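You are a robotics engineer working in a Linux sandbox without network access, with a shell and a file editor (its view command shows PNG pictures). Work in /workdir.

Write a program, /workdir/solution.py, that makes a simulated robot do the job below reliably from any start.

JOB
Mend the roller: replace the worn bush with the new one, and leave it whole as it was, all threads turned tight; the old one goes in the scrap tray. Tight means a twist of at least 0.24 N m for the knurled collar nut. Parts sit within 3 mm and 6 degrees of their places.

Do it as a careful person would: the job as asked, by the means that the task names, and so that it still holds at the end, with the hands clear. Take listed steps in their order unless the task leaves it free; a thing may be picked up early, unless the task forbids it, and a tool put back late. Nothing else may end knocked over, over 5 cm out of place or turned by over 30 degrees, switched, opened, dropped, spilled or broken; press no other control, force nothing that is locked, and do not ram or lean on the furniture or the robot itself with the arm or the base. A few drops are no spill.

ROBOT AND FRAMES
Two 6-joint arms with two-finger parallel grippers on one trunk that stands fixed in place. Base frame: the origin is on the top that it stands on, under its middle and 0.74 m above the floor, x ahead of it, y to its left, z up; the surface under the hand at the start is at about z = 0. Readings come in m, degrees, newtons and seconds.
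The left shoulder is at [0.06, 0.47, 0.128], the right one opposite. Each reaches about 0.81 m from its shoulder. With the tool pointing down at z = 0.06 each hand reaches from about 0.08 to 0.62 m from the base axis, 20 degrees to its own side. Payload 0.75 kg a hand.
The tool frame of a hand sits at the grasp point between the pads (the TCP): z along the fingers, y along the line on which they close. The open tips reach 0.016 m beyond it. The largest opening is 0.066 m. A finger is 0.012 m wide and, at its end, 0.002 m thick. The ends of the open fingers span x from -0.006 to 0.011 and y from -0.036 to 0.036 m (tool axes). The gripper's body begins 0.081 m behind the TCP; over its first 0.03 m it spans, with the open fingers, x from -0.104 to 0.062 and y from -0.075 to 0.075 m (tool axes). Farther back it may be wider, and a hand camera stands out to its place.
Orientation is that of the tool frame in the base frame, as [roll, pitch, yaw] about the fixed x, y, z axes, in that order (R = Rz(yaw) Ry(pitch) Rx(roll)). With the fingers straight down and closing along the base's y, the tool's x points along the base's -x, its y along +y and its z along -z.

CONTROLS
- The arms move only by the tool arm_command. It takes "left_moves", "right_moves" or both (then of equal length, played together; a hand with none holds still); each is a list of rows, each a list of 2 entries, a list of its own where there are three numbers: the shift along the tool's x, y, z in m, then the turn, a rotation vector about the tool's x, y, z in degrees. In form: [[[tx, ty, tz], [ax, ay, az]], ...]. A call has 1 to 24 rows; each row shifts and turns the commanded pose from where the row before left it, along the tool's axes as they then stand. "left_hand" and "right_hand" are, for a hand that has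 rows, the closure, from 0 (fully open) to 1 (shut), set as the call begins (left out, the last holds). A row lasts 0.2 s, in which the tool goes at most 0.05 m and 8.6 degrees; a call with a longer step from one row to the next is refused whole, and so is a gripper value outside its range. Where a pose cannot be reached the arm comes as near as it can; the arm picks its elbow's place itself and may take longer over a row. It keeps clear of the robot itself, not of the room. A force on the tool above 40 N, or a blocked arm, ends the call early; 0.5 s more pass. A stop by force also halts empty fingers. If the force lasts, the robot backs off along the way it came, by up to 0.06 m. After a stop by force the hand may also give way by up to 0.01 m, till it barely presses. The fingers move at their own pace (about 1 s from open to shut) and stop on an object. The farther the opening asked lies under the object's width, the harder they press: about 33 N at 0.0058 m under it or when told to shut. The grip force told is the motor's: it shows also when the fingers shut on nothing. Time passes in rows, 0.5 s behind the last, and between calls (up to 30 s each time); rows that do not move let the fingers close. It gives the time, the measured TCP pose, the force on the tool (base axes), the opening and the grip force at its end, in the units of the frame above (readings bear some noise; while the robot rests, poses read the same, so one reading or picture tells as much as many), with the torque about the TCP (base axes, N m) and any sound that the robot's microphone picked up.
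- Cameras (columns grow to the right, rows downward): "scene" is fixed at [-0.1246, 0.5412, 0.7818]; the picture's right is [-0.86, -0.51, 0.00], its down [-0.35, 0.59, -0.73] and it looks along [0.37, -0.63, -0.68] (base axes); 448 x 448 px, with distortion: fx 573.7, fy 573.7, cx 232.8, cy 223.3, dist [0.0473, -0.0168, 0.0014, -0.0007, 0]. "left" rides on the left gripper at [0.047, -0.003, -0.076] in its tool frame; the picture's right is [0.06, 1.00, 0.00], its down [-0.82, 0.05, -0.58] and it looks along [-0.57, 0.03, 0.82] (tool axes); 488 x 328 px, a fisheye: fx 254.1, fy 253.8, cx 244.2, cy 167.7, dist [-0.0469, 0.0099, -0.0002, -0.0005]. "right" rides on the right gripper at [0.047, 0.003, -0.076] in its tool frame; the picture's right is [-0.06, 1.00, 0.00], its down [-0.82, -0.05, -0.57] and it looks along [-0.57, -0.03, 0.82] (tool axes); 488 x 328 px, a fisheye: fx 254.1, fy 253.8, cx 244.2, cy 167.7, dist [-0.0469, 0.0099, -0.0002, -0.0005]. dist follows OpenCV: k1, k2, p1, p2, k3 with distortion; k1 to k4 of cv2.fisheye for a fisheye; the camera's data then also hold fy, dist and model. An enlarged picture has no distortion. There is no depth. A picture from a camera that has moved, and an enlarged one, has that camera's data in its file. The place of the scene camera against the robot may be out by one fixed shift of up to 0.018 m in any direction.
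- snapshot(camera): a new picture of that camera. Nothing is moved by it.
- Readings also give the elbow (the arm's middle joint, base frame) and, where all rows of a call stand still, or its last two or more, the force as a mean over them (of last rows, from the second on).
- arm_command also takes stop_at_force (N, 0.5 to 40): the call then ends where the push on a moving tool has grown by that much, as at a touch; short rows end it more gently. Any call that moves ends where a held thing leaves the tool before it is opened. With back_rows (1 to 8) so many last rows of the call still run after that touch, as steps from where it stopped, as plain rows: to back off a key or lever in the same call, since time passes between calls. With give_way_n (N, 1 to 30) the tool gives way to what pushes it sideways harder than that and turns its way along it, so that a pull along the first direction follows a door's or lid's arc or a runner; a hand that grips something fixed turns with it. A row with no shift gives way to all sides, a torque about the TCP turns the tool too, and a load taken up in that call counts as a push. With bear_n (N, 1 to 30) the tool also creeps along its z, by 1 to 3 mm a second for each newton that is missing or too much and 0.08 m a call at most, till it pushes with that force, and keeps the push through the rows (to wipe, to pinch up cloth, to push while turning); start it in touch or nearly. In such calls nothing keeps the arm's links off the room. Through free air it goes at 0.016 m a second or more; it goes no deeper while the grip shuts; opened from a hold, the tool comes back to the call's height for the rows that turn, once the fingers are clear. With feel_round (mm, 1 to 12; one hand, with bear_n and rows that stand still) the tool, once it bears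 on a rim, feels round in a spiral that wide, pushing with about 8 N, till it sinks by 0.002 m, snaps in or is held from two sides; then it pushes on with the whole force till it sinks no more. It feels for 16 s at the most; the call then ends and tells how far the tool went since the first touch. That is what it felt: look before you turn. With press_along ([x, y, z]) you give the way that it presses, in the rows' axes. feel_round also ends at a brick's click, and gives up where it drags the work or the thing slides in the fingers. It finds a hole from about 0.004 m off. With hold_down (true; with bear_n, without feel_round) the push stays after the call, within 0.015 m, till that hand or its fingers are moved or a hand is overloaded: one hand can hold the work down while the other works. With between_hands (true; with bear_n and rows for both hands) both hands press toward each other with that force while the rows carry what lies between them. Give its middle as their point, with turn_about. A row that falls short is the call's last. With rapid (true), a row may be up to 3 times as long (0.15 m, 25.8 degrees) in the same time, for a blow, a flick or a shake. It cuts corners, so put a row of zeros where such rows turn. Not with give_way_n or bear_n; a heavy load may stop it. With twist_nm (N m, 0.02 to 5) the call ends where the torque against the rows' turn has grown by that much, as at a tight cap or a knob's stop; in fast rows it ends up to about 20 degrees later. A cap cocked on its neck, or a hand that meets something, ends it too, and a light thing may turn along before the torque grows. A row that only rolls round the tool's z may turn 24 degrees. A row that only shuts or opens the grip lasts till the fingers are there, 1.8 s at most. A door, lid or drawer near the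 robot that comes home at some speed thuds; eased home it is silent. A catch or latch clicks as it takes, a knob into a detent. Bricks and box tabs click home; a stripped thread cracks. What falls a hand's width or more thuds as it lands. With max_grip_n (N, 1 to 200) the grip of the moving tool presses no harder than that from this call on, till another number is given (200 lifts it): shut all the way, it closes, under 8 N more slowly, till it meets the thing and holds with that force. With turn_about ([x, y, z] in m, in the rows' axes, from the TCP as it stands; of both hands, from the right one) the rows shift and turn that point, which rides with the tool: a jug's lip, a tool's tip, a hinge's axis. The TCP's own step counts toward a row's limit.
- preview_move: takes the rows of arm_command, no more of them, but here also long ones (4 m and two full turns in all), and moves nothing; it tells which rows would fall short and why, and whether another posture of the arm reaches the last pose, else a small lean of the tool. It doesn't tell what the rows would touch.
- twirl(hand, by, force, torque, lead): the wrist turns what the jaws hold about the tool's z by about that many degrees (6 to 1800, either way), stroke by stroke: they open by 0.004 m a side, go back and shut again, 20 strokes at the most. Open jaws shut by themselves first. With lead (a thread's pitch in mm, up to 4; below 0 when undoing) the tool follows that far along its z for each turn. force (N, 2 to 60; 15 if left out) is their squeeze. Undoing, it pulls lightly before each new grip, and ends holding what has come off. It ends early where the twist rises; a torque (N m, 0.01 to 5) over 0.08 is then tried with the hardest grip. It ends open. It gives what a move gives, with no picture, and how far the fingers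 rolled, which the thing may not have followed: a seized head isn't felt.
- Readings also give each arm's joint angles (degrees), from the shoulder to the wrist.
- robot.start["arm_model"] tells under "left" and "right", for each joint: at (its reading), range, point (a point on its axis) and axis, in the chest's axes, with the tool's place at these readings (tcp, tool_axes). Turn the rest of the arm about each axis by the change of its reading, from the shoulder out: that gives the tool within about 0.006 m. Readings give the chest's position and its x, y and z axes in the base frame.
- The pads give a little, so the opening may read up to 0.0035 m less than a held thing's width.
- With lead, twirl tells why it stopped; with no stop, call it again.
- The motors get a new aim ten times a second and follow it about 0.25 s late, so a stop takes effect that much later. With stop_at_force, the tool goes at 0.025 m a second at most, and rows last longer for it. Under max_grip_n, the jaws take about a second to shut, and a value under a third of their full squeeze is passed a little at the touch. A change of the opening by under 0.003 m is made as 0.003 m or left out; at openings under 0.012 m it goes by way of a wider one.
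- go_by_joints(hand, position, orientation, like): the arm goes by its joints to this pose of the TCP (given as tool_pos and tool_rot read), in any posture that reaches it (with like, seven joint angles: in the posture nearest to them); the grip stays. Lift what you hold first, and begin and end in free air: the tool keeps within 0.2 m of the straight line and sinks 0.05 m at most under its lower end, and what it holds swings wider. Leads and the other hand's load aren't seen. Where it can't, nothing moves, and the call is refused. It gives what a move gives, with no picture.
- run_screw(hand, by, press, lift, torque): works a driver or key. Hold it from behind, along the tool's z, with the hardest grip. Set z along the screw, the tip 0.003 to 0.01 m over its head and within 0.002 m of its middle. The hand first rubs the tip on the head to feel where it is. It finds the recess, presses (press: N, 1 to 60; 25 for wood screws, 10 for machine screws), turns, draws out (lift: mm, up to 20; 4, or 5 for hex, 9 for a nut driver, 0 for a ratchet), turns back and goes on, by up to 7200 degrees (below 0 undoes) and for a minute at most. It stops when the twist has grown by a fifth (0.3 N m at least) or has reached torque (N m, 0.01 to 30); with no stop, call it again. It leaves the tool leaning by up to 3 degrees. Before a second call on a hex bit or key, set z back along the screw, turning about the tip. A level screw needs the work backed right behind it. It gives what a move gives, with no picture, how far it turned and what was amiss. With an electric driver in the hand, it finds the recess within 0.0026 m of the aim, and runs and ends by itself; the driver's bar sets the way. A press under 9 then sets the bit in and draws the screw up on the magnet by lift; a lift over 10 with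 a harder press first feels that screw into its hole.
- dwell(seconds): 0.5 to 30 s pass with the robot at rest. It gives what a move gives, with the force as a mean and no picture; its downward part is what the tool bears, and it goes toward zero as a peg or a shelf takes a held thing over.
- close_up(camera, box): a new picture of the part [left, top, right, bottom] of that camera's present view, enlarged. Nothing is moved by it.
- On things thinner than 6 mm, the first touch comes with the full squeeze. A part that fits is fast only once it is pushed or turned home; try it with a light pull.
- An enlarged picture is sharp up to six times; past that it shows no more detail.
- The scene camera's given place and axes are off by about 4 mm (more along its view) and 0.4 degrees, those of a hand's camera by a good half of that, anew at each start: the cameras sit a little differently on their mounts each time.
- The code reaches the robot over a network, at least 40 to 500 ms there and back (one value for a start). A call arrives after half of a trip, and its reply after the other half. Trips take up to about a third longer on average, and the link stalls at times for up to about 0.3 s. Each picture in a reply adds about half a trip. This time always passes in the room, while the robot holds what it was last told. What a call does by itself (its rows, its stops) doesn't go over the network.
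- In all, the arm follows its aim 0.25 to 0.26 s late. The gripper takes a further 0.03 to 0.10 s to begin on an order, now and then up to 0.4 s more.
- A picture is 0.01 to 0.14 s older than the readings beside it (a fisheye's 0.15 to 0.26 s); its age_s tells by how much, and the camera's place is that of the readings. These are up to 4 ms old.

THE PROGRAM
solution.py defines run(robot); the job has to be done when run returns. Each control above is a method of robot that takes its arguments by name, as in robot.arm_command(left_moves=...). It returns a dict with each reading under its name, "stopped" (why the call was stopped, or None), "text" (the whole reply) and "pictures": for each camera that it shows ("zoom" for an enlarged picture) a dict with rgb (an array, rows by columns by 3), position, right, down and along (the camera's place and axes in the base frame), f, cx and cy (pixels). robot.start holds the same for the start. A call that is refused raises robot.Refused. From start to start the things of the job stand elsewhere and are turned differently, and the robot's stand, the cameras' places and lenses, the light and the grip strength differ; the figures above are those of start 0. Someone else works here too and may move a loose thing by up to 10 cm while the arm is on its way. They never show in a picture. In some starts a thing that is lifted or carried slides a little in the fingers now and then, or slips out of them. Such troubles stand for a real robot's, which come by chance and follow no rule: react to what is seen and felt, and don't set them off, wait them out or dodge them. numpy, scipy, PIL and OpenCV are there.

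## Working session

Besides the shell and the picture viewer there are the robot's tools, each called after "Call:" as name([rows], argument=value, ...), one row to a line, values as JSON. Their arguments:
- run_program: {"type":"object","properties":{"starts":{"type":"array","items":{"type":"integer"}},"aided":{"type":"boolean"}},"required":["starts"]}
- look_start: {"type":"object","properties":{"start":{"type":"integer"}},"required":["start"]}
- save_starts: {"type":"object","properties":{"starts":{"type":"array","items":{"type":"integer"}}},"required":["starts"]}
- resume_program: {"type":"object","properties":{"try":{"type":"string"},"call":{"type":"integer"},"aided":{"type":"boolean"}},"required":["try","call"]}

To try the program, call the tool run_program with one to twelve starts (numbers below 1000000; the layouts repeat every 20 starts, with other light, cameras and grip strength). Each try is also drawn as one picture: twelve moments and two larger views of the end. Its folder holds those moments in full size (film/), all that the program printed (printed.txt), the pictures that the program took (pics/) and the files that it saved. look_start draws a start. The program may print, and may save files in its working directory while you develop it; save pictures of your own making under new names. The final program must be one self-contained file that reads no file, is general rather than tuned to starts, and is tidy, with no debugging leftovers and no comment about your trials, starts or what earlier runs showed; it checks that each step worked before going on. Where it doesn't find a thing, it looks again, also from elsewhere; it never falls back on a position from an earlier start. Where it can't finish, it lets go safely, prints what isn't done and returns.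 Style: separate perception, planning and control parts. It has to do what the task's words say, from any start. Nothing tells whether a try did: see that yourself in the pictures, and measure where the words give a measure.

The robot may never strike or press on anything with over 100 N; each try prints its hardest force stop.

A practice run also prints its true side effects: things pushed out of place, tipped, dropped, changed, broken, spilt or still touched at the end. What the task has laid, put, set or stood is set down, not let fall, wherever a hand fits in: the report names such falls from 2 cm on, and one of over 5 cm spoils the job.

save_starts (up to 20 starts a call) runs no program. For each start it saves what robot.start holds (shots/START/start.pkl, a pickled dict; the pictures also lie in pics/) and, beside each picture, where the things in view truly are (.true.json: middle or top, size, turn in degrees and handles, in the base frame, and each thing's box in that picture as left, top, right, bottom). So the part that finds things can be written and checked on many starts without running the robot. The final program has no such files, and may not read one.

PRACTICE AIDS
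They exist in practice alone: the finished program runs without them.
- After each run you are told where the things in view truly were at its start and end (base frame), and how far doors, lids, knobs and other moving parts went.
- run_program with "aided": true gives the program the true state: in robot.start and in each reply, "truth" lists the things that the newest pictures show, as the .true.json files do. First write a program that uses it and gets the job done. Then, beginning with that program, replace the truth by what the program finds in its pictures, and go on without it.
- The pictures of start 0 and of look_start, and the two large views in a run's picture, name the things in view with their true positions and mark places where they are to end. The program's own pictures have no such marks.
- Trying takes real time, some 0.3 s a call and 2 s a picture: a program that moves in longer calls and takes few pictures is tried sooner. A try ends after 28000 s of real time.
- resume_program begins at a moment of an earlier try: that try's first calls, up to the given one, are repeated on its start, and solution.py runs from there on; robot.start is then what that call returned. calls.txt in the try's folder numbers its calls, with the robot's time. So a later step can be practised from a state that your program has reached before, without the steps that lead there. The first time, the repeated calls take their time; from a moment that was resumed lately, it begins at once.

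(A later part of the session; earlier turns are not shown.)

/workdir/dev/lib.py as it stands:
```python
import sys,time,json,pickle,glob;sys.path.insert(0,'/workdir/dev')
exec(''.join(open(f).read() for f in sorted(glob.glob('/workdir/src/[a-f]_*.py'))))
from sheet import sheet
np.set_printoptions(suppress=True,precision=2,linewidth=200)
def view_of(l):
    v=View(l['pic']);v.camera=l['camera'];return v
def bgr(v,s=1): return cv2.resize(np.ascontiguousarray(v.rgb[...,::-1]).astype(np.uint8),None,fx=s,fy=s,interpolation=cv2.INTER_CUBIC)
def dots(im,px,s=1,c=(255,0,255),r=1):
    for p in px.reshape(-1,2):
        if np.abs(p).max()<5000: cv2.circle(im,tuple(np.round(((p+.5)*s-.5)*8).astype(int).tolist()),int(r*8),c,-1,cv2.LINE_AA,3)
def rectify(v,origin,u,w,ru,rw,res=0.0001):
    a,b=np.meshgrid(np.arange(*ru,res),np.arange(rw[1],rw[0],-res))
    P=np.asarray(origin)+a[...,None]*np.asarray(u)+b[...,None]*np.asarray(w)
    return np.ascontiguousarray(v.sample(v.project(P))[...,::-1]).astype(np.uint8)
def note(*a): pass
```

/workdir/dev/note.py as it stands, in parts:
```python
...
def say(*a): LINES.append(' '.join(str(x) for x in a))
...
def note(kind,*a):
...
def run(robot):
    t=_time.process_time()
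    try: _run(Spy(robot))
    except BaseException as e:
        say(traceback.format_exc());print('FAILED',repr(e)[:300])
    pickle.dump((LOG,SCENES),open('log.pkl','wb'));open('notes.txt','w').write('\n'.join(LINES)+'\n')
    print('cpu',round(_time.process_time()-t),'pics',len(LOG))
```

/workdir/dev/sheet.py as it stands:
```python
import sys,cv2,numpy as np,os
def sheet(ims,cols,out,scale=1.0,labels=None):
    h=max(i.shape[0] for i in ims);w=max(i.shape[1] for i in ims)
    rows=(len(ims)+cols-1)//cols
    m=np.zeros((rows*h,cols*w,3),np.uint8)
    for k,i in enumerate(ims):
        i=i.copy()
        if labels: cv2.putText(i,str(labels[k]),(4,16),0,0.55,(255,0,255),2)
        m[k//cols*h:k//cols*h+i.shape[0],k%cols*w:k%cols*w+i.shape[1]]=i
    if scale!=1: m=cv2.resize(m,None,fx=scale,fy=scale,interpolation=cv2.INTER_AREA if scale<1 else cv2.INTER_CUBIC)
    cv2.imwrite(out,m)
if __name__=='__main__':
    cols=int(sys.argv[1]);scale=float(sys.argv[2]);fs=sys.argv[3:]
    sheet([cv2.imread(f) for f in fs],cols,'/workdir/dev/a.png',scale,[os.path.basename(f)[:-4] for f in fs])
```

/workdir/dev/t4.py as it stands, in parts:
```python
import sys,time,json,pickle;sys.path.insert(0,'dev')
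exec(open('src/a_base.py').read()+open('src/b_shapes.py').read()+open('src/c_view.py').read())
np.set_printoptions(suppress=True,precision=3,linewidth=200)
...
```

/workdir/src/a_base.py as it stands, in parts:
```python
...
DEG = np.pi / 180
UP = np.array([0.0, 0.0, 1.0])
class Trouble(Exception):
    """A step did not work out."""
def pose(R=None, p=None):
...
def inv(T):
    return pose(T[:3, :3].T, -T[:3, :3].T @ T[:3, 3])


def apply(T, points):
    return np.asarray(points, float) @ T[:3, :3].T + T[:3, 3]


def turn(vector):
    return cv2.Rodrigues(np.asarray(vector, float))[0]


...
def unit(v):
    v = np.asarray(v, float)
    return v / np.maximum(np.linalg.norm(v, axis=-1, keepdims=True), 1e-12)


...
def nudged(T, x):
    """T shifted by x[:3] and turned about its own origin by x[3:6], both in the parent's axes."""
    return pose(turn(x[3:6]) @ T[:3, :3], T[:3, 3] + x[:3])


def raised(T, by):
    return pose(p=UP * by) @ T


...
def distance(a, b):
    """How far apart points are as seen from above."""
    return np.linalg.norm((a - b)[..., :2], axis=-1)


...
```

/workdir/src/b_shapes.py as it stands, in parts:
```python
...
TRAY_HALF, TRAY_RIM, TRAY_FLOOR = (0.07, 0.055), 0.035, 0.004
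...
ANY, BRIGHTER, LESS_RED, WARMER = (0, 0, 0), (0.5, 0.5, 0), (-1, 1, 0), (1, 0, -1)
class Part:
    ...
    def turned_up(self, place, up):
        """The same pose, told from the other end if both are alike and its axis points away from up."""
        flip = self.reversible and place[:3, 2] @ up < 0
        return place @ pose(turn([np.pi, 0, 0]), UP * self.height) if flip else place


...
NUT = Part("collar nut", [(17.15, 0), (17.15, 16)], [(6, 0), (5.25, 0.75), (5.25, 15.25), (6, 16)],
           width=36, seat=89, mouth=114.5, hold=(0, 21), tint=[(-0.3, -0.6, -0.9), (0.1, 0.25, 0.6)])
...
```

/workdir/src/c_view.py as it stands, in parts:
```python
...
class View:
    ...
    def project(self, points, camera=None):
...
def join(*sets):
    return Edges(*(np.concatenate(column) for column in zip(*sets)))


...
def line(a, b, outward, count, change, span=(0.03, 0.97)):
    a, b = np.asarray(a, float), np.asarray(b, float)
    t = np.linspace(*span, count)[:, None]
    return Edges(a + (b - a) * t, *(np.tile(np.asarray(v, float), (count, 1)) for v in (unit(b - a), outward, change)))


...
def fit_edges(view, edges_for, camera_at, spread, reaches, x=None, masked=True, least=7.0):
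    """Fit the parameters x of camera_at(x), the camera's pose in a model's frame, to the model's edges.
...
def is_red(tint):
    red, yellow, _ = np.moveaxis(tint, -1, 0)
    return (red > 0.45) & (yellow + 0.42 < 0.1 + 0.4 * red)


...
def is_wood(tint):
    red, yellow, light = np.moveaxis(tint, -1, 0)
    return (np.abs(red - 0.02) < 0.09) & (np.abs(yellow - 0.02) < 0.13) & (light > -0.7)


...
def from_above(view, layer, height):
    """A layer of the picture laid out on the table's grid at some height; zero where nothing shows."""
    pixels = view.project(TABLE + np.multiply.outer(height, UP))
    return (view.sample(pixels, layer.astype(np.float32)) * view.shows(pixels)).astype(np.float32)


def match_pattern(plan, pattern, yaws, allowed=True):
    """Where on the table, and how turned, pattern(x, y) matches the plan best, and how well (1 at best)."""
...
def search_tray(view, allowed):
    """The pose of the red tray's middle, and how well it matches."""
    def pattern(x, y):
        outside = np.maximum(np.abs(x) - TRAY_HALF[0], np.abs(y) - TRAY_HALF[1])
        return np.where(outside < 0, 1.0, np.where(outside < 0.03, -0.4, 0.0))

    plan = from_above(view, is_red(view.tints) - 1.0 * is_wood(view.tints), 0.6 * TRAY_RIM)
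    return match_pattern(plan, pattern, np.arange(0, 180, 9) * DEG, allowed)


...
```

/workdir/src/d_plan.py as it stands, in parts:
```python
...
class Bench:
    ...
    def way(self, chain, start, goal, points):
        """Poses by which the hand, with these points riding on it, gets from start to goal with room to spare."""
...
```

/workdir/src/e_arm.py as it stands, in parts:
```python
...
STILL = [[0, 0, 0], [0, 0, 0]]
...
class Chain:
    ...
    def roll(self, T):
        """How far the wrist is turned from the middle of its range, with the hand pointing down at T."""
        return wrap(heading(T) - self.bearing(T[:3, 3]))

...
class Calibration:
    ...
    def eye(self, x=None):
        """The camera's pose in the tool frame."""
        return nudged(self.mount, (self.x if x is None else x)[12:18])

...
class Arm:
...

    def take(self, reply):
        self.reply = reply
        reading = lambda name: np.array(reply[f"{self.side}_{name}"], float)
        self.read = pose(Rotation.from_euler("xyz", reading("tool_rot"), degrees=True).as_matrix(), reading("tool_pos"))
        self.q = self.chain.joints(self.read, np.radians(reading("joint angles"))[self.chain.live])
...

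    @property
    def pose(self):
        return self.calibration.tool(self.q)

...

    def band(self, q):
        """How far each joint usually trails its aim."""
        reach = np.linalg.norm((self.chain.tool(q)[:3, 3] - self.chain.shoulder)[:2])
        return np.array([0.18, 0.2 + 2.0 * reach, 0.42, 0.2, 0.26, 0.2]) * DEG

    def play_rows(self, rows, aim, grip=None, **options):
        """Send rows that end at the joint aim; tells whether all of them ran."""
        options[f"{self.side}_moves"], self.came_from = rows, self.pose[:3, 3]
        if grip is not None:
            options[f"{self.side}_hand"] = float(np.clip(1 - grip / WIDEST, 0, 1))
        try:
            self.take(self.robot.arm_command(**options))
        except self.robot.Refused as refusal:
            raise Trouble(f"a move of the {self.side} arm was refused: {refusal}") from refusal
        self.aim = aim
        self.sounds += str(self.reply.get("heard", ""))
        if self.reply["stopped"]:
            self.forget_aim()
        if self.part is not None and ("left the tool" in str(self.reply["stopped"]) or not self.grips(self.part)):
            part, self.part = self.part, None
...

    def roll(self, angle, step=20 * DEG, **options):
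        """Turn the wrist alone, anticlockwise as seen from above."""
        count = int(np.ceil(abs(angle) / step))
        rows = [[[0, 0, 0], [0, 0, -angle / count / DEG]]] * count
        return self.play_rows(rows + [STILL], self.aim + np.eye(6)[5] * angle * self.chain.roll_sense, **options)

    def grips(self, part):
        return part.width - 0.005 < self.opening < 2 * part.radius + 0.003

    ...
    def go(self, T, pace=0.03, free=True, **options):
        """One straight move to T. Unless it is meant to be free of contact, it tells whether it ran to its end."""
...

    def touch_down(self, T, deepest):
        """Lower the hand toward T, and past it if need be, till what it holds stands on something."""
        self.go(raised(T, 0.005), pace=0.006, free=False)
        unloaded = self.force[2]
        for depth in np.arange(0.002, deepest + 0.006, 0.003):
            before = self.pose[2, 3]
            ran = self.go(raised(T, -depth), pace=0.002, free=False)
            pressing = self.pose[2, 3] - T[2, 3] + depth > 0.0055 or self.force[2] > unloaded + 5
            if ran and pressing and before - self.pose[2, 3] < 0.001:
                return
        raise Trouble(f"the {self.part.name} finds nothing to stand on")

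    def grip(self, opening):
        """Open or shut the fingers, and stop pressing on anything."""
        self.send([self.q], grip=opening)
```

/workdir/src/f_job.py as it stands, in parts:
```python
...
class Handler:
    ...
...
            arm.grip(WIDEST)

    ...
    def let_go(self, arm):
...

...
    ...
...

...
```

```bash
        return liked if spare(liked) > 0 else max(self.arms, key=spare)

    def go_round(self, arm, goal):
        for stop in self.bench.way(arm.chain, arm.pose, goal, arm.points()):
            if arm.miss(stop) > 0.003:
                arm.go(stop)

    def rest(self, arm):
        if arm.miss(arm.rest_pose) > 0.1:
            self.go_round(arm, arm.rest_pose)

    def travel(self, arm, goal):
        """Go round whatever is in the way to a pose, with the other hand out of the way."""
        self.rest(self.right if arm is self.left else self.left)
        self.go_round(arm, goal)

    def withdraw(self, arm, rise):
        """Raise the hand straight up, bring it upright and, if it is empty, open it wide."""
        arm.go(arm.chain.moved(arm.pose, arm.pose[:3, 3] + UP * rise), pace=0.01)
        if lean(arm.pose) > 0.2:
            arm.go(upright(arm.pose))
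        if arm.part is None and arm.opening < WIDEST - 0.003:
            arm.grip(WIDEST)

    # Taking and setting down

    def seize(self, arm, part, place):
        """Shut the fingers on a part that is at this pose."""
        arm.grip(0)
        if not arm.grips(part):
            raise Trouble(f"the fingers missed the {part.name}")
        arm.part, arm.held = part, inv(arm.pose) @ place
        arm.held[1, 3] -= part.middle(arm.held)[1]

    def let_go(self, arm):
        arm.part = None
        arm.grip(min(arm.opening + 0.017, WIDEST))

    def pick_up(self, arm, part):
        """Take a loose part, unless it turns out to be somewhere else."""
        bench = self.bench
        self.wake(arm)
        self.travel(arm, arm.chain.moved(upright(bench.grasp(arm.chain, part)), bench.grasp(arm.chain, part)[:3, 3] + UP * HOVER))
        if not self.spot(self.look(arm), part):
            return
        place, grasp = bench.places[part], bench.grasp(arm.chain, part)
        if arm.miss(upright(raised(grasp, HOVER))) > 0.025:
            self.travel(arm, upright(raised(grasp, HOVER)))
        if lean(grasp) > 0.1:
            arm.go(raised(grasp, HOVER))
        arm.settle(above(grasp, part.extent(place)[1] + 0.008), 0.002, grip=opening_for(part))
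        arm.go(raised(grasp, 0.002), pace=0.006)
        arm.settle(grasp, 0.001, tries=4)
        self.seize(arm, part, place)
        del bench.places[part]
        self.withdraw(arm, HOVER)

    def lower_onto(self, arm, spot, yaw, deepest):
        """Stand the held part on a spot under the hand, let go and see that it stays."""
        part, bench = arm.part, self.bench
        there = lambda: setting(part, arm.held, spot, yaw)
        if lean(there()) > 0.2:
            arm.go(raised(there(), HOVER))
        arm.settle(raised(there(), 0.025), 0.003)
        self.look(arm)
        arm.touch_down(there(), deepest)
        note("touch", arm.pose[2, 3] - there()[2, 3])
        place = arm.pose @ arm.held
        postures = [np.eye(3)] + part.toppled()
        R = max(postures, key=lambda R: abs(R[:, 2] @ place[:3, 2]) if part.reversible else R[:, 2] @ place[:3, 2])
        bench.places[part] = part.resting(bench.on_ground(part.middle(place)), R)
        self.let_go(arm)
        self.withdraw(arm, HOVER)
        self.spot(self.look(arm), part)

    def set_down(self, arm, taker, near, avoid=()):
        """Set the held part down on a bare spot near a point, where the taker can take it up again."""
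        part, bench = arm.part, self.bench
        spot, yaw = bench.parking(arm.chain, part, arm.held, taker.chain, near, avoid)
        view = self.look_at(arm, spot, yaw, 0.13, aside=0.09)
        view.hide(apply(arm.pose @ arm.held, part.hull(0.003)))
        note("bare", view, spot, part)
        if not is_bare(view, spot, part.radius + 0.012):
            bench.unusable.append(spot)
            return
        self.travel(arm, above(upright(raised(setting(part, arm.held, spot, yaw), HOVER)), HOVER))
        self.lower_onto(arm, spot, yaw, 0.012)


# ---------------------------------------------------------------------------------------------
# The job
# ---------------------------------------------------------------------------------------------

ASKED_TWIST, AIMED_TWIST = 0.24, 0.40  # N m beyond the wrist's own friction


class Job(Handler):
    """Mends the roller, working out each next step from where the parts are."""

    def __init__(self, robot):
        super().__init__(robot)
        self.home = set()
        self.scrapped = False
        self.handover = None

    # On the pin

    def pin_heading(self, part):
        at = lambda yaw: holding(part, raised(self.bench.roller, part.seat), yaw)
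        return heading(self.bench.best_heading(self.left.chain, at, opening_for(part), ["pin"])[0])

    def see_on_pin(self, view, part):
        """Note how the part sits on the pin, if the view shows it there."""
        bench = self.bench
        place, score = find_on_pin(view, part, bench.roller, part.seat - 0.002, PIN_TOP + 0.002)
        if score < SURE:
            place, score = best_match([(place, score + 0.03), recognise(view, part, raised(bench.roller, part.mouth), 0.01)])
        note("height", part, place, score)
        if score > CLEAR:
            bench.stack[part] = place
        return score > CLEAR

    def look_on_pin(self, part):
        """The height of a part's foot on the pin."""
        if not self.see_on_pin(self.look(self.left), part):
            self.bench.stack.pop(part, None)
            self.lost[part] = self.bench.on_pin(0)
            raise Trouble(f"the {part.name} is not to be seen on the pin")
        return self.bench.stack[part][2, 3]

    def reach_round(self, part, yaw):
        """Bring the open fingers round the uppermost part on the pin."""
        arm = self.left
        grasp = holding(part, self.bench.stack[part], yaw)
        clear = above(grasp, PIN_TOP + 0.02)
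        self.travel(arm, clear)
        self.look(arm)
        arm.settle(clear, 0.002, grip=opening_for(part))
        arm.go(raised(grasp, 0.004), pace=0.008)
        arm.settle(grasp, 0.0012, tries=3)

    def grip_on_pin(self, part, yaw):
        self.left.settle(holding(part, self.bench.stack[part], yaw), 0.0009, tries=4)
        self.seize(self.left, part, self.bench.stack[part])

    def lift_off(self, part):
        """Draw the held part up off the pin."""
        arm = self.left
        del self.bench.stack[part]
        self.home.discard(part)
        start = arm.pose
        for extra in (0.0, 0.005, 0.01):
            arm.go(raised(start, PIN_TOP + 0.012 + extra - (start @ arm.held)[2, 3]), pace=0.006, free=False)
            self.look(arm)
            if (arm.pose @ arm.held)[2, 3] > PIN_TOP + 0.005:
                return
        self.bench.stack[part] = arm.pose @ arm.held
        raise Trouble(f"the {part.name} does not come off")

    def take_off(self, part):
        yaw = self.pin_heading(part)
        self.reach_round(part, yaw)
        self.look(self.left)
        self.grip_on_pin(part, yaw)
        self.lift_off(part)

    def comes_up(self):
        """Whether the gripped part follows a light pull."""
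        arm = self.left
        start = arm.pose
        for rise, least in ((0.004, 0.0008), (0.007, 0.003)):
            arm.go(raised(start, rise), pace=0.004, free=False)
            if arm.pose[2, 3] - start[2, 3] < least:
                arm.go(start, free=False)
                return False
        return True

    def unscrew(self):
        arm = self.left
        first, last = self.bench.stroke(arm.chain)
        self.reach_round(NUT, first)
        for _ in range(int(12 * 2 * np.pi / (last - first))):
            height = self.look_on_pin(NUT) + PITCH * (last - first) / (2 * np.pi)
            self.grip_on_pin(NUT, first)
            arm.roll(last - first)
            if height > THREAD_TOP - 0.0005 and self.comes_up():
                return self.lift_off(NUT)
            self.let_go(arm)
            arm.roll(first - last)
        raise Trouble("the nut does not come off")

    def slide_on(self, part, yaw, rest):
        """Lower the held part down the pin till it stands, which should be with its foot at the height rest."""
        arm = self.left
        at = lambda height, aside=0: threading(part, arm.held, self.bench.on_pin(height) + aside, yaw)
        foot = lambda: part.extent(arm.pose @ arm.held)[0]
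        self.travel(arm, at(PIN_TOP + 0.02))
        self.look(arm)
        arm.settle(at(PIN_TOP + 0.008), 0.0015)
        for attempt in range(8):
            aside = 0.0012 * np.array([np.cos(2.4 * attempt), np.sin(2.4 * attempt), 0]) * (attempt > 1)
            arm.go(at(part.mouth + 0.006, aside), pace=0.006, free=False)
            self.look(arm)
            arm.settle(at(part.mouth + 0.003, aside), 0.0007)
            arm.go(at(max(part.mouth - 0.008, rest), aside), pace=0.002, free=False)
            note("entered", arm, at(max(part.mouth - 0.008, rest), aside))
            if foot() < part.mouth - 0.004:
                break
        else:
            raise Trouble(f"the {part.name} does not go on the pin")
        arm.touch_down(at(rest), 0.006)
        note("seat", arm, at(rest))
        if foot() > rest + 0.008:
            raise Trouble(f"the {part.name} sticks on the pin")

    def press_home(self):
        """Push the held cap down till it snaps on."""
        arm = self.left
        start = arm.pose
        for depth in (0.005, 0.008, 0.011, 0.014):
            if "snap" in arm.sounds or arm.force[2] > 28:
                break
            arm.go(raised(start, -depth), pace=0.002, free=False)
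        note("cap", arm)
        if "snap" not in arm.sounds and self.comes_up():
            raise Trouble("the cap does not snap on")

    def put_on(self, part):
        """Put the held part on the pin, and see that it sits as it should."""
        arm = self.left
        arm.sounds = ""
        if part is NUT:
            self.slide_on(NUT, self.bench.stroke(arm.chain)[1], THREAD_TOP)
        else:
            self.slide_on(part, self.pin_heading(part), part.seat)
        if part is CAP:
            self.press_home()
        self.bench.stack[part] = part.turned_up(arm.pose @ arm.held, UP)
        self.let_go(arm)
        self.withdraw(arm, 0.15 - arm.pose[2, 3])
        if self.look_on_pin(part) < part.seat + 0.004:
            self.home.add(part)

    def tighten(self, friction):
        """Turn the gripped nut on in small steps; gives the greatest twist that it took."""
        arm, most = self.left, 0.0
        for _ in range(20):
            arm.roll(-2.5 * DEG, 1.25 * DEG)
            most = max(most, arm.twist - friction)
            note("twist", arm)
            if most > AIMED_TWIST or abs(arm.chain.roll(arm.pose)) > MOST_ROLL + 5 * DEG:
                break
        return most

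    def screw_on(self):
        """Run the nut down its thread, stroke by stroke, and turn it tight."""
        arm = self.left
        last, first = self.bench.stroke(arm.chain)
        stroke, drag, firm, jams = first - last - 15 * DEG, [], 0, 0
        self.reach_round(NUT, first)
        for _ in range(int(14 * 2 * np.pi / stroke)):
            height, start = self.look_on_pin(NUT), arm.q[5]
            self.grip_on_pin(NUT, first)
            arm.go(raised(arm.pose, -0.002), free=False)
            ending = height - PITCH * stroke / (2 * np.pi) < NUT.seat + 0.002
            if not firm and arm.roll(-stroke, (6 if ending else 15) * DEG, twist_nm=0.15):
                drag.append(arm.twist)
                note("twist", arm)
            elif ending:
                twist = self.tighten(np.median(drag) if len(drag) > 2 else 0.06)
                firm = firm + 1 if twist > ASKED_TWIST + 0.03 else 0
                if twist > AIMED_TWIST or firm > 2:
                    self.home.add(NUT)
            else:
                jams += 1
            self.let_go(arm)
            if NUT in self.home or jams > 2:
                break
            arm.roll((start - arm.q[5]) * arm.chain.roll_sense)
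        self.withdraw(arm, 0.15 - arm.pose[2, 3])
        if NUT not in self.home:
            self.unscrew()
        elif self.look_on_pin(NUT) > NUT.seat + 0.004:
            self.home.remove(NUT)
            raise Trouble("the nut is tight above its seat")

    # The tray

    def scrap(self, arm):
        """Set the held bush down in the tray, unless the tray turns out to be somewhere else."""
        bench = self.bench
        spot = bench.on_ground(bench.tray[:3, 3])
        at = lambda yaw: setting(WORN_BUSH, arm.held, spot, yaw)
        yaw = heading(bench.best_heading(arm.chain, at, opening_for(WORN_BUSH), [])[0])
        if not self.spot_tray([self.look_at(arm, spot, yaw, 0.17, aside=0.07)]):
            self.find_tray(spot)
        elif distance(bench.tray[:3, 3], spot) < 0.015:
            self.travel(arm, upright(raised(at(yaw), HOVER)))
            self.lower_onto(arm, spot, yaw, 0.015)

    # The order of work

    def deliver(self, arm):
        """Take the held part to where it is wanted next."""
        part, bench = arm.part, self.bench
        if part is WORN_BUSH and self.arm_for(bench.tray[:3, 3], arm) is arm:
            self.scrap(arm)
        elif part is WORN_BUSH or arm is self.right:
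            self.set_down(arm, self.right if arm is self.left else self.left, self.handover)
        elif WORN_BUSH in bench.stack:
            self.set_down(arm, arm, bench.on_pin(0) + [-0.1, 0.06, 0], [self.handover])
        elif abs(righting(part, arm.held)) > 18 * DEG:
            self.set_down(arm, arm, arm.pose[:3, 3])
        else:
            self.put_on(part)

    def find(self, part):
        """Look for a part that is not where it was, on the pin and all over the table."""
        bench, near = self.bench, self.lost[part]
        comes_next = part in (AS_FOUND[len(bench.stack) % 5], MENDED[len(bench.stack) % 5])
        if comes_next and part in self.fallen and distance(near, bench.on_pin(0)) < 0.2:
            view = self.look_at(self.left, bench.on_pin(0), 0.0, 0.16)
            if self.see_on_pin(view, part):
                del self.lost[part]
                if part not in (NUT, CAP) and bench.stack[part][2, 3] < part.seat + 0.004:
                    self.home.add(part)
                return
        for view in self.views_round(near):
            place, score = search_part(view, part, bench, part in self.fallen)
            note("search", part, place, score)
            if score > CLEAR:
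                bench.places[part] = part.turned_up(place, UP)
                del self.lost[part]
                return
        self.fallen.add(part)
        raise Trouble(f"the {part.name} is nowhere in sight")

    def advance(self):
        """Do the next step; tells whether there was one."""
        bench = self.bench
        holder = next((arm for arm in self.arms if arm.part is not None), None)
        top = next(reversed(bench.stack), None)
        worn = bench.places.get(WORN_BUSH)
        if holder is not None:
            self.deliver(holder)
        elif self.lost:
            self.find(next(iter(self.lost)))
        elif WORN_BUSH in bench.stack:
            self.unscrew() if top is NUT else self.take_off(top)
        elif not bench.in_tray(WORN_BUSH.middle(worn)):
            self.pick_up(self.arm_for(worn[:3, 3], self.arm_for(bench.tray[:3, 3], self.right)), WORN_BUSH)
        elif top is not None and top not in self.home:
            self.screw_on() if top is NUT else self.take_off(top)
        elif top is not CAP:
            part = MENDED[len(bench.stack)]
            self.pick_up(self.arm_for(bench.places[part][:3, 3], self.left), part)
        else:
            return False
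        return True

    def recover(self, trouble):
        """Strike a dropped part off the books, and get the hands clear."""
        bench = self.bench
        if isinstance(trouble, Slip):
            note("slip", self, trouble)
            bench.stack.pop(trouble.part, None)
            self.fallen.add(trouble.part)
            self.lost[trouble.part] = trouble.near
        for arm in self.arms:
            if arm.part is None or arm.part in bench.stack:
                self.let_go(arm)
            self.withdraw(arm, max(0.16 - arm.pose[2, 3], 0))

    def undone(self):
        """What is left of the job."""
        if self.bench is None:
            return ["everything"]
        worn = self.bench.places.get(WORN_BUSH)
        scrapped = worn is not None and self.bench.in_tray(WORN_BUSH.middle(worn))
        return ["scrapping the worn bush"] * (not scrapped) + [f"fitting the {part.name}" for part in MENDED if part not in self.home]

    def mend(self):
        self.survey()
        pin = self.bench.on_pin(0)
        self.handover = self.bench.free_spots(WORN_BUSH, [arm.chain for arm in self.arms], pin)[0]
        trouble, troubles = None, 0
        for _ in range(70):
            try:
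                if trouble is not None:
                    self.recover(trouble)
                    trouble = None
                if not self.advance():
                    return
            except Trouble as error:
                print(f"Trouble: {error}.")
                note("TROUBLE", error)
                trouble, troubles = error, troubles + 1
                if troubles > 12:
                    raise

    def finish(self):
        """Leave the hands empty and clear of everything."""
        for arm in self.arms:
            if arm.part is not None and arm.part not in self.bench.stack:
                for _ in range(5):
                    if arm.part is not None:
                        self.set_down(arm, arm, arm.pose[:3, 3])
            elif arm.part is not None:
                self.let_go(arm)
            if arm.pose[2, 3] < 0.15:
                self.withdraw(arm, 0.16 - arm.pose[2, 3])
            self.rest(arm)


def run(robot):
    job = Job(robot)
    for step in (job.mend, job.finish):
        try:
            step()
        except Trouble as trouble:
            print(f"Stopped: {trouble}.")
    left = job.undone()
    print("Not done: " + ", ".join(left) + "." if left else "The roller is mended and the worn bush is in the scrap tray.")
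EOF
python3 - <<'EOF'
import os;os.chdir('/workdir')
def sub(f,a,b,n=1):
    s=open(f).read(); assert s.count(a)>=1,(f,a); open(f,'w').write(s.replace(a,b,n))
E='src/e_arm.py';C='src/c_view.py';N='dev/note.py'
sub(E,'''        self.sighted_at = None
''','''        self.sighted_at, self.sightings = None, 0
''')
sub(E,'''        self.cover = self.cover - gain @ (before - cover) @ gain.T
''','''        self.cover = self.cover - gain @ (before - cover) @ gain.T
        self.sightings += 1
''')
sub(E,'''        self.opening, self.force = float(reading("opening")), reading("wrist_force")
''','''        self.opening, self.force, self.twist = float(reading("opening")), reading("wrist_force"), reading("torque")[2]
''')
sub(E,'''        self.came_from, self.sounds =''','''        self.rest_pose = pose(facing(0), self.chain.shoulder * [1, 0.9, 0] + [0.19, 0, 0.33])
        self.came_from, self.sounds =''')
sub(E,'''    def band(self, q):''','''    def points(self):
        """Points over the hand and what it holds, in the tool frame."""
        return np.vstack([hand_points(self.opening)] + ([] if self.part is None else [apply(self.held, self.part.hull())]))

    def band(self, q):''')
sub(C,'''    return nudged(roller, np.r_[fit.x[:2], 0, 0, 0, fit.x[2]])''','''    return nudged(roller, np.r_[fit.x[:2], 0, 0, 0, fit.x[2]]), fit.share''')
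sub(C,'''"""The roller's pose from a fixed camera's view, whose own pose is corrected to agree with it."""''','''"""The roller's pose and how well it fits a fixed camera's view, whose own pose is corrected to agree with it."""''')
s=open(N).read()
i=s.index("    elif kind=='slip':");j=s.index("    elif kind=='cap':")
s=s[:i]+'''    elif kind=='slip':
        job,tr=a;part=tr.part;r2=job.robot.snapshot(camera='scene');r=job.robot.snapshot(camera='left')
        f=lambda r:[(x['centre'],x.get('tilt')) for x in r.get('truth',[]) if x['name'].endswith(part.name)][:1]
        m='SLIP %s near %s truth %s'%(part.name,tr.near*1000,f(r) or f(r2));say(m);print(m)
    elif kind=='twist': say('  twist',round(a[0].q[5]/DEG,1),a[0].twist,round(a[0].force[2]))
    elif kind=='bare':
        view,spot,part=a;radius=part.radius+.012;sh=grid((-radius,radius),(-radius,radius),0.003);px=view.project(spot+sh[np.linalg.norm(sh,axis=1)<radius])
        say('  bare',spot*1000,'seen %.2f other %.2f'%(view.shows(px).mean(),np.mean(view.shows(px)&~is_wood(view.sample(px,view.tints)))))
'''+s[j:]
s=s.replace("say('  cap',a[0].force,a[0].pose[2,3])","say('  cap',a[0].force,a[0].sounds)").replace("'stand_up','recover'","'recover'")
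s=s.replace("None if a[1] is None else a[1][:3,3]*1000,round(a[2],2))","None if a[1] is None else (a[1][:3,3]*1000,a[1][:3,2]) if a[1][2,2]<.99 else a[1][:3,3]*1000,round(a[2],2))")
open(N,'w').write(s)
EOF
dev/mk.sh
```

```text
(no output)
```

Call:
run_program(starts=[1,2], aided=true)

```text
start 1: the program ran to its end; ended at 1271 s after 632 calls; force stops 0; side effects: none; picture: runs/019_start1/film.png
truly, at the start (base frame, m): new bush middle [0.175, -0.054, 0.022], turned 128.0 degrees; steel sleeve middle [0.09, 0.15, 0.058], turned -90.0 degrees; thrust collar middle [0.09, 0.15, 0.084], turned -90.0 degrees; knurled collar nut middle [0.09, 0.15, 0.097], turned -90.0 degrees; grease nipple cap middle [0.09, 0.15, 0.113], turned -90.0 degrees; scrap tray top [0.11, -0.2, 0.004], turned -93.0 degrees; roller leaflet middle [0.366, 0.134, 0.133], turned -92.0 degrees
truly, at the end (base frame, m): steel sleeve middle [0.09, 0.15, 0.058], turned -89.0 degrees; thrust collar middle [0.09, 0.149, 0.084], turned -90.0 degrees; knurled collar nut middle [0.09, 0.15, 0.099], turned 141.0 degrees; grease nipple cap middle [-0.06, 0.21, 0.008], turned -90.0 degrees; worn bush middle [0.117, -0.188, 0.026], turned -90.0 degrees; scrap tray top [0.11, -0.2, 0.004], turned -93.0 degrees; roller leaflet middle [0.366, 0.134, 0.133], turned -92.0 degrees; scrap tray middle [0.11, -0.2, 0.018], turned -93.0 degrees
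Trouble: a move of the left arm was refused: the rows must be a list of 1 to 24 entries.
Trouble: a move of the left arm was refused: the rows must be a list of 1 to 24 entries.
Trouble: a move of the left arm was refused: the rows must be a list of 1 to 24 entries.
Trouble: a move of the left arm was refused: the rows must be a list of 1 to 24 entries.
Trouble: a move of the left arm was refused: the rows must be a list of 1 to 24 entries.
Trouble: a move of the left arm was refused: the rows must be a list of 1 to 24 entries.
Trouble: a move of the left arm was refused: the rows must be a list of 1 to 24 entries.
Trouble: a move of the left arm was refused: the rows must be a list of 1 to 24 entries.
Trouble: a move of the left arm was refused: the rows must be a list of 1 to 24 entries.
Trouble: a move of the left arm was refused: the rows must be a list of 1 to 24 entries.
Trouble: a move of the left arm was refused: the rows must be a list of 1 to 24 entries.
Trouble: a move of the left arm was refused: the rows must be a list of 1 to 24 entries.
Trouble: a move of the left arm was refused: the rows must be a list of 1 to 24 entries.
Stopped: a move of the left arm was refused: the rows must be a list of 1 to 24 entries.
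Not done: fitting the collar nut, fitting the grease nipple cap.
cpu 72 pics 109

start 2: the program ran to its end; ended at 1168 s after 650 calls; force stops 2, the hardest at 41 N; side effects: none; picture: runs/019_start2/film.png
truly, at the start (base frame, m): new bush middle [0.143, 0.058, 0.022], turned -60.0 degrees; steel sleeve middle [0.09, 0.15, 0.058], turned -90.0 degrees; thrust collar middle [0.09, 0.15, 0.084], turned -90.0 degrees; knurled collar nut middle [0.09, 0.15, 0.097], turned -90.0 degrees; grease nipple cap middle [0.09, 0.15, 0.113], turned -90.0 degrees; scrap tray top [0.11, -0.2, 0.004], turned -93.0 degrees; roller leaflet middle [0.351, 0.188, 0.133], turned -90.0 degrees
truly, at the end (base frame, m): steel sleeve middle [0.09, 0.149, 0.058], turned -90.0 degrees; thrust collar middle [0.09, 0.149, 0.084], turned -94.0 degrees; knurled collar nut middle [0.09, 0.15, 0.099], turned 140.0 degrees; grease nipple cap middle [-0.063, 0.206, 0.008], turned -90.0 degrees; worn bush middle [0.115, -0.185, 0.026], turned -90.0 degrees; scrap tray top [0.11, -0.199, 0.004], turned -93.0 degrees; roller leaflet middle [0.351, 0.188, 0.133], turned -90.0 degrees; scrap tray middle [0.11, -0.199, 0.018], turned -93.0 degrees
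Trouble: the collar nut finds nothing to stand on.
Trouble: the worn bush finds nothing to stand on.
Trouble: a move of the left arm was refused: the rows must be a list of 1 to 24 entries.
Trouble: a move of the left arm was refused: the rows must be a list of 1 to 24 entries.
Trouble: a move of the left arm was refused: the rows must be a list of 1 to 24 entries.
Trouble: a move of the left arm was refused: the rows must be a list of 1 to 24 entries.
Trouble: a move of the left arm was refused: the rows must be a list of 1 to 24 entries.
Trouble: a move of the left arm was refused: the rows must be a list of 1 to 24 entries.
Trouble: a move of the left arm was refused: the rows must be a list of 1 to 24 entries.
Trouble: a move of the left arm was refused: the rows must be a list of 1 to 24 entries.
Trouble: a move of the left arm was refused: the rows must be a list of 1 to 24 entries.
Trouble: a move of the left arm was refused: the rows must be a list of 1 to 24 entries.
Trouble: a move of the left arm was refused: the rows must be a list of 1 to 24 entries.
Stopped: a move of the left arm was refused: the rows must be a list of 1 to 24 entries.
Not done: fitting the collar nut, fitting the grease nipple cap.
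cpu 72 pics 102
```

```bash
cd /workdir && cat > dev/n.sh <<'EOF'
#!/bin/sh
# dev/n.sh run from to : notes without looks
grep -v "^  look\|^  File\|^    " /workdir/runs/$1/notes.txt | sed -n "/$2/,/${3:-NEVER}/p" | cut -c1-${W:-150}
EOF
chmod +x dev/n.sh; dev/n.sh 019_start2 roller "^pick_up.*new" | grep -v "height collar nut\|held"; dev/n.sh 019_start1 "^scrap" "^put_on steel" | grep -v held
```

```text
roller 0.48 0.68 157
leaflet (array([270., 205.,   0.]), 0) 1.14
tray (array([ 120., -195.,    0.]), 90) 1.22
bush (array([154.8,  66.6,  -0.1]), 0) 0.71
take_off grease nipple cap call 13
  ! 24 arm_command ['heard: pop']
set_down left left [  2.2 220.3   0. ]  call 25
  bare [-50. 220.   0.] seen 1.00 other 0.00
  touch 0.2
  spot grease nipple cap [-51.  218.2  -0.1] 0.85
unscrew call 40
set_down left left [  2.2 220.3   0. ]  call 123
  bare [-80. 300.   0.] seen 1.00 other 0.00
  ! 137 arm_command ['stopped in row 8 (left hand): the force on the tool passed its limit at 40 N (the readings are from after the stop); the command
  ! 138 arm_command ['stopped in row 6 (left hand): the force on the tool passed its limit at 41 N (the readings are from after the stop); the command
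TROUBLE the collar nut finds nothing to stand on
recover  call 138
set_down left left [  2.2 220.3   0. ]  call 141
  bare [-80. 300.   0.] seen 1.00 other 0.00
  touch 0.1
  spot collar nut [-79.2 300.3  -0.3] 0.66
take_off thrust collar call 153
set_down left left [  2.2 220.3   0. ]  call 165
  bare [-90. 140.   0.] seen 1.00 other 0.00
  touch -1.2
  spot thrust collar [-89.6 138.6  -0.1] 0.9
take_off steel sleeve call 179
set_down left left [  2.2 220.3   0. ]  call 193
  bare [-140.  220.    0.] seen 0.99 other 0.00
  touch -0.7
  spot steel sleeve [-141.3  219.4    0. ] 0.77
take_off worn bush call 207
set_down left right [150. -20.   0.] call 219
  bare [150. -20.   0.] seen 1.00 other 0.00
  touch -0.7
  spot worn bush [149.6 -19.4  -0.2] 0.78
pick_up right worn bush call 235
  spot worn bush [150.1 -20.    0.6] 0.82
scrap right call 257
tray (array([ 125., -175.,    0.]), 90) 0.95
scrap right call 259
tray (array([ 125., -180.,    0.]), 90) 0.9
TROUBLE the worn bush finds nothing to stand on
recover  call 272
scrap right call 275
tray (array([ 125., -180.,    0.]), 90) 0.96
  touch -0.7
  spot worn bush [ 123.6 -173.5    4.8] 0.81
pick_up left new bush call 287
scrap right call 219
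tray (array([ 120., -190.,    0.]), 90) 0.92
scrap right call 221
tray (array([ 115., -190.,    0.]), 90) 0.85
  touch 1.3
  spot worn bush [ 120.8 -187.7    5. ] 0.73
pick_up left new bush call 233
  spot new bush [178.4 -53.   -0.3] 0.83
put_on new bush call 242
  entered [0.7 0.  0.6] [-0.1 -0.1 -0. ] [ 0.4 -0.8 -0.3]
  seat [ 0.6 -0.2 -0.1] [-0.3  0.1 -0.2] [-0.2  6.2 16.1]
  height new bush [ 90.4 150.3  39. ] 0.63
take_off new bush call 263
put_on new bush call 274
  entered [-0.  -0.2 -0.5] [ 0.2 -0.  -0.1] [ 0.5 -0.2 -1. ]
  seat [ 0.2 -0.2 -0. ] [-0.3 -0.2 -0.2] [-0.7  7.   9.8]
  height new bush [ 90.4 150.3  34.5] 0.63
pick_up left steel sleeve call 292
  spot steel sleeve [-141.5  238.5    0.1] 0.75
put_on steel sleeve call 301
```

```bash
cd /workdir && cat > dev/t24.py <<'EOF'
import sys;sys.path.insert(0,"/workdir/dev")
from lib import *
ims=[]
for run in ('019_start2','019_start1'):
  LOG,SC=pickle.load(open(f'runs/{run}/log.pkl','rb'))
  ls=[l for l in LOG if l['side']=='right' and l['part']=='worn bush'][:2]
  for l in ls:
    v=view_of(l);t=[x for x in l['truth'] if x['name']=='scrap tray' and 'centre' in x][0]
    off=l['roller'][:3,3]-[.09,.15,0];T=pose(turn(UP*t['yaw']*DEG),np.array([*t['centre'][:2],0])+off);print(t,off)
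    im=bgr(v);c=np.array([[1,1],[1,-1],[-1,-1],[-1,1],[1,1]])*TRAY_HALF
    for a,b in zip(c,c[1:]): dots(im,v.project(apply(T,line([*a,TRAY_RIM],[*b,TRAY_RIM],UP,20,ANY).points)),c=(0,255,0))
    ims.append(im)
cv2.imwrite('dev/a.png',np.vstack([np.hstack(ims[:2]),np.hstack(ims[2:])]))
EOF
python3 dev/t24.py
```

```text
{'name': 'scrap tray', 'centre': [0.11, -0.2, 0.018], 'size': [0.14, 0.11, 0.035], 'yaw': -93.0, 'tilt': 0, 'foot_top_z': [0.0, 0.035]} [0.01 0.01 0.  ]
{'name': 'scrap tray', 'centre': [0.11, -0.2, 0.018], 'size': [0.14, 0.11, 0.035], 'yaw': -93.0, 'tilt': 0, 'foot_top_z': [0.0, 0.035]} [0.01 0.01 0.  ]
{'name': 'scrap tray', 'centre': [0.11, -0.2, 0.018], 'size': [0.14, 0.11, 0.035], 'yaw': -93.0, 'tilt': 0, 'foot_top_z': [0.0, 0.035]} [0. 0. 0.]
{'name': 'scrap tray', 'centre': [0.11, -0.2, 0.018], 'size': [0.14, 0.11, 0.035], 'yaw': -93.0, 'tilt': 0, 'foot_top_z': [0.0, 0.035]} [0. 0. 0.]
```

View /workdir/dev/a.png

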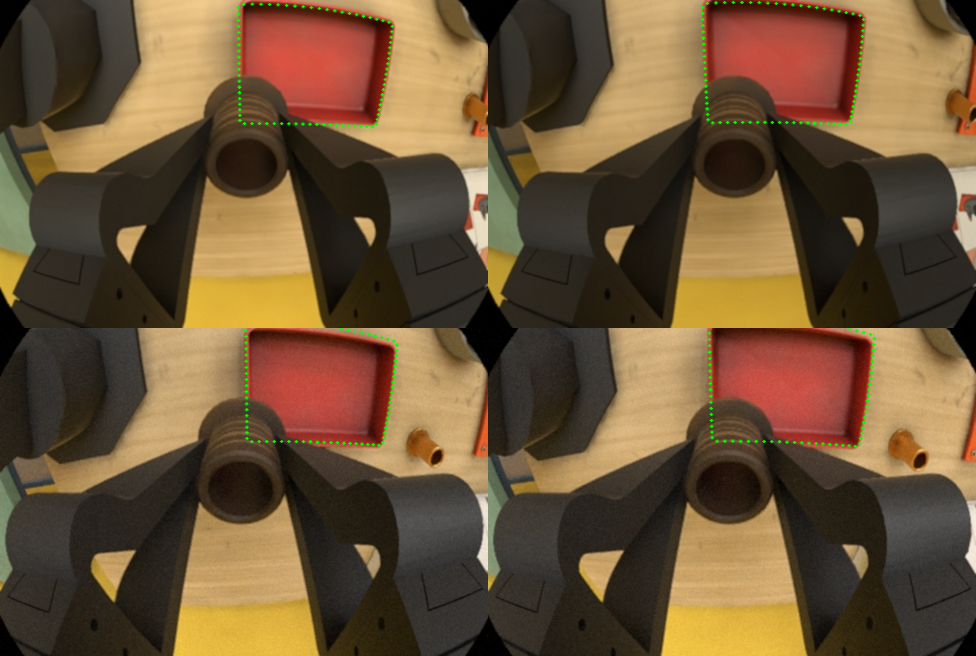

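```bash
cd /workdir && cat > dev/ed.py <<'EOF'
import os;os.chdir('/workdir')
def sub(f,a,b,n=1):
    s=open(f).read(); assert s.count(a)>=1,(f,a); open(f,'w').write(s.replace(a,b,n))
def cut(f,a,b,new):
    s=open(f).read(); i=s.index(a); j=s.index(b,i) if b else len(s); open(f,'w').write(s[:i]+new+s[j:])
A='src/a_base.py';B='src/b_shapes.py';C='src/c_view.py';E='src/e_arm.py';D='src/d_plan.py';F='src/f_job.py';N='dev/note.py'
EOF
python3 - <<'EOF'
exec(open('/workdir/dev/ed.py').read())
sub(C,'''    plan = from_above(view, is_red(view.tints) - 1.0 * is_wood(view.tints), 0.6 * TRAY_RIM)
    return match_pattern(plan, pattern, np.arange(0, 180, 9) * DEG, allowed)
''','''    plan = from_above(view, is_red(view.tints) - 1.0 * is_wood(view.tints), 0.8 * TRAY_RIM)
    rough, score = match_pattern(plan, pattern, np.arange(0, 180, 9) * DEG, allowed)
    corners = [[*(np.array(signs) * TRAY_HALF), TRAY_RIM] for signs in ((1, -1), (1, 1), (-1, 1), (-1, -1))]
    rim = join(*(line(a, b, unit(np.add(a, b) * [1, 1, 0]), 25, LESS_RED, (0.1, 0.9)) for a, b in zip(corners, corners[1:] + corners[:1])))
    tray = lambda x: nudged(rough, np.r_[x[:2], 0, 0, 0, x[2]])
    fit = fit_edges(view, lambda eye: rim, lambda x: inv(tray(x)) @ view.camera, [0.008, 0.008, 5 * DEG], (12, 8, 4, 2))
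    return (tray(fit.x) if fit.share > 0.4 else rough), score
''')
cut(E,'    def roll(self, angle','    def grips(','''    def roll(self, angle, step=20 * DEG, **options):
        """Turn the wrist alone, anticlockwise as seen from above; tells whether it turned all the way."""
        calls = int(np.ceil(abs(angle) / step / 23))
        count = int(np.ceil(abs(angle) / step / calls))
        rows = [[[0, 0, 0], [0, 0, -angle / calls / count / DEG]]] * count + [STILL]
        return all(self.play_rows(rows, self.aim + np.eye(6)[5] * self.chain.roll_sense * angle / calls, **options) for _ in range(calls))

''')
cut(E,'    def touch_down(','    def grip(self','''    @property
    def give(self):
        """How far the arm yields to about 10 N from below."""
        return np.clip(0.04 * distance(self.pose[:3, 3], self.chain.shoulder) ** 2, 0.002, 0.0065)

    def touch_down(self, T, deepest):
        """Lower the hand toward T, and past it if need be, till what it holds stands on something."""
        self.go(raised(T, 0.005), pace=0.006, free=False)
        unloaded, step = self.force[2], max(self.give / 2, 0.0015)
        for depth in np.arange(self.give / 2, deepest + 2 * self.give, step):
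            before = self.pose[2, 3]
            ran = self.go(raised(T, -depth), pace=0.002, free=False)
            lag, push = self.pose[2, 3] - T[2, 3] + depth, self.force[2] - unloaded
            note("push", depth, lag, before - self.pose[2, 3], push, self.give)
            halted = before - self.pose[2, 3] < 0.4 * step and (lag > self.give or push > 5)
            if ran and (halted or push > 9 and lag > 0.3 * self.give):
                return
        raise Trouble(f"the {self.part.name} finds nothing to stand on")

''')
sub(F,'''        for depth in (0.005, 0.008, 0.011, 0.014):
            if "snap" in arm.sounds or arm.force[2] > 28:
                break
            arm.go(raised(start, -depth), pace=0.002, free=False)
''','''        for depth in np.arange(1, 3.6, 0.5) * arm.give:
            if "snap" in arm.sounds or arm.force[2] > 30:
                break
            arm.go(raised(start, -depth), pace=0.002, free=False)
''')
sub(F,'''        self.bench.stack[part] = part.turned_up(arm.pose @ arm.held, UP)
        self.let_go(arm)
        self.withdraw(arm, 0.15 - arm.pose[2, 3])
        if self.look_on_pin(part) < part.seat + 0.004:
            self.home.add(part)
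''','''        self.bench.stack[part] = felt = part.turned_up(arm.pose @ arm.held, UP)
        self.let_go(arm)
        self.withdraw(arm, 0.15 - arm.pose[2, 3])
        if min(self.look_on_pin(part), felt[2, 3]) < part.seat + 0.003 and part is not NUT:
            self.home.add(part)
''')
sub(N,"    elif kind=='twist'","    elif kind=='push': say('  push depth %.1f lag %.1f moved %.1f F %.1f give %.1f'%(a[0]*1e3,a[1]*1e3,a[2]*1e3,a[3],a[4]*1e3))\n    elif kind=='twist'")
sub(N,"""    pickle.dump((LOG""","""    t0=[(x['name'],x['centre'][:2],x['yaw']) for x in robot.start.get('truth',[]) if 'centre' in x and x['name'] in('roller leaflet','scrap tray')];say('truth',t0)
    pickle.dump((LOG""")
EOF
dev/mk.sh
```

```text
(no output)
```

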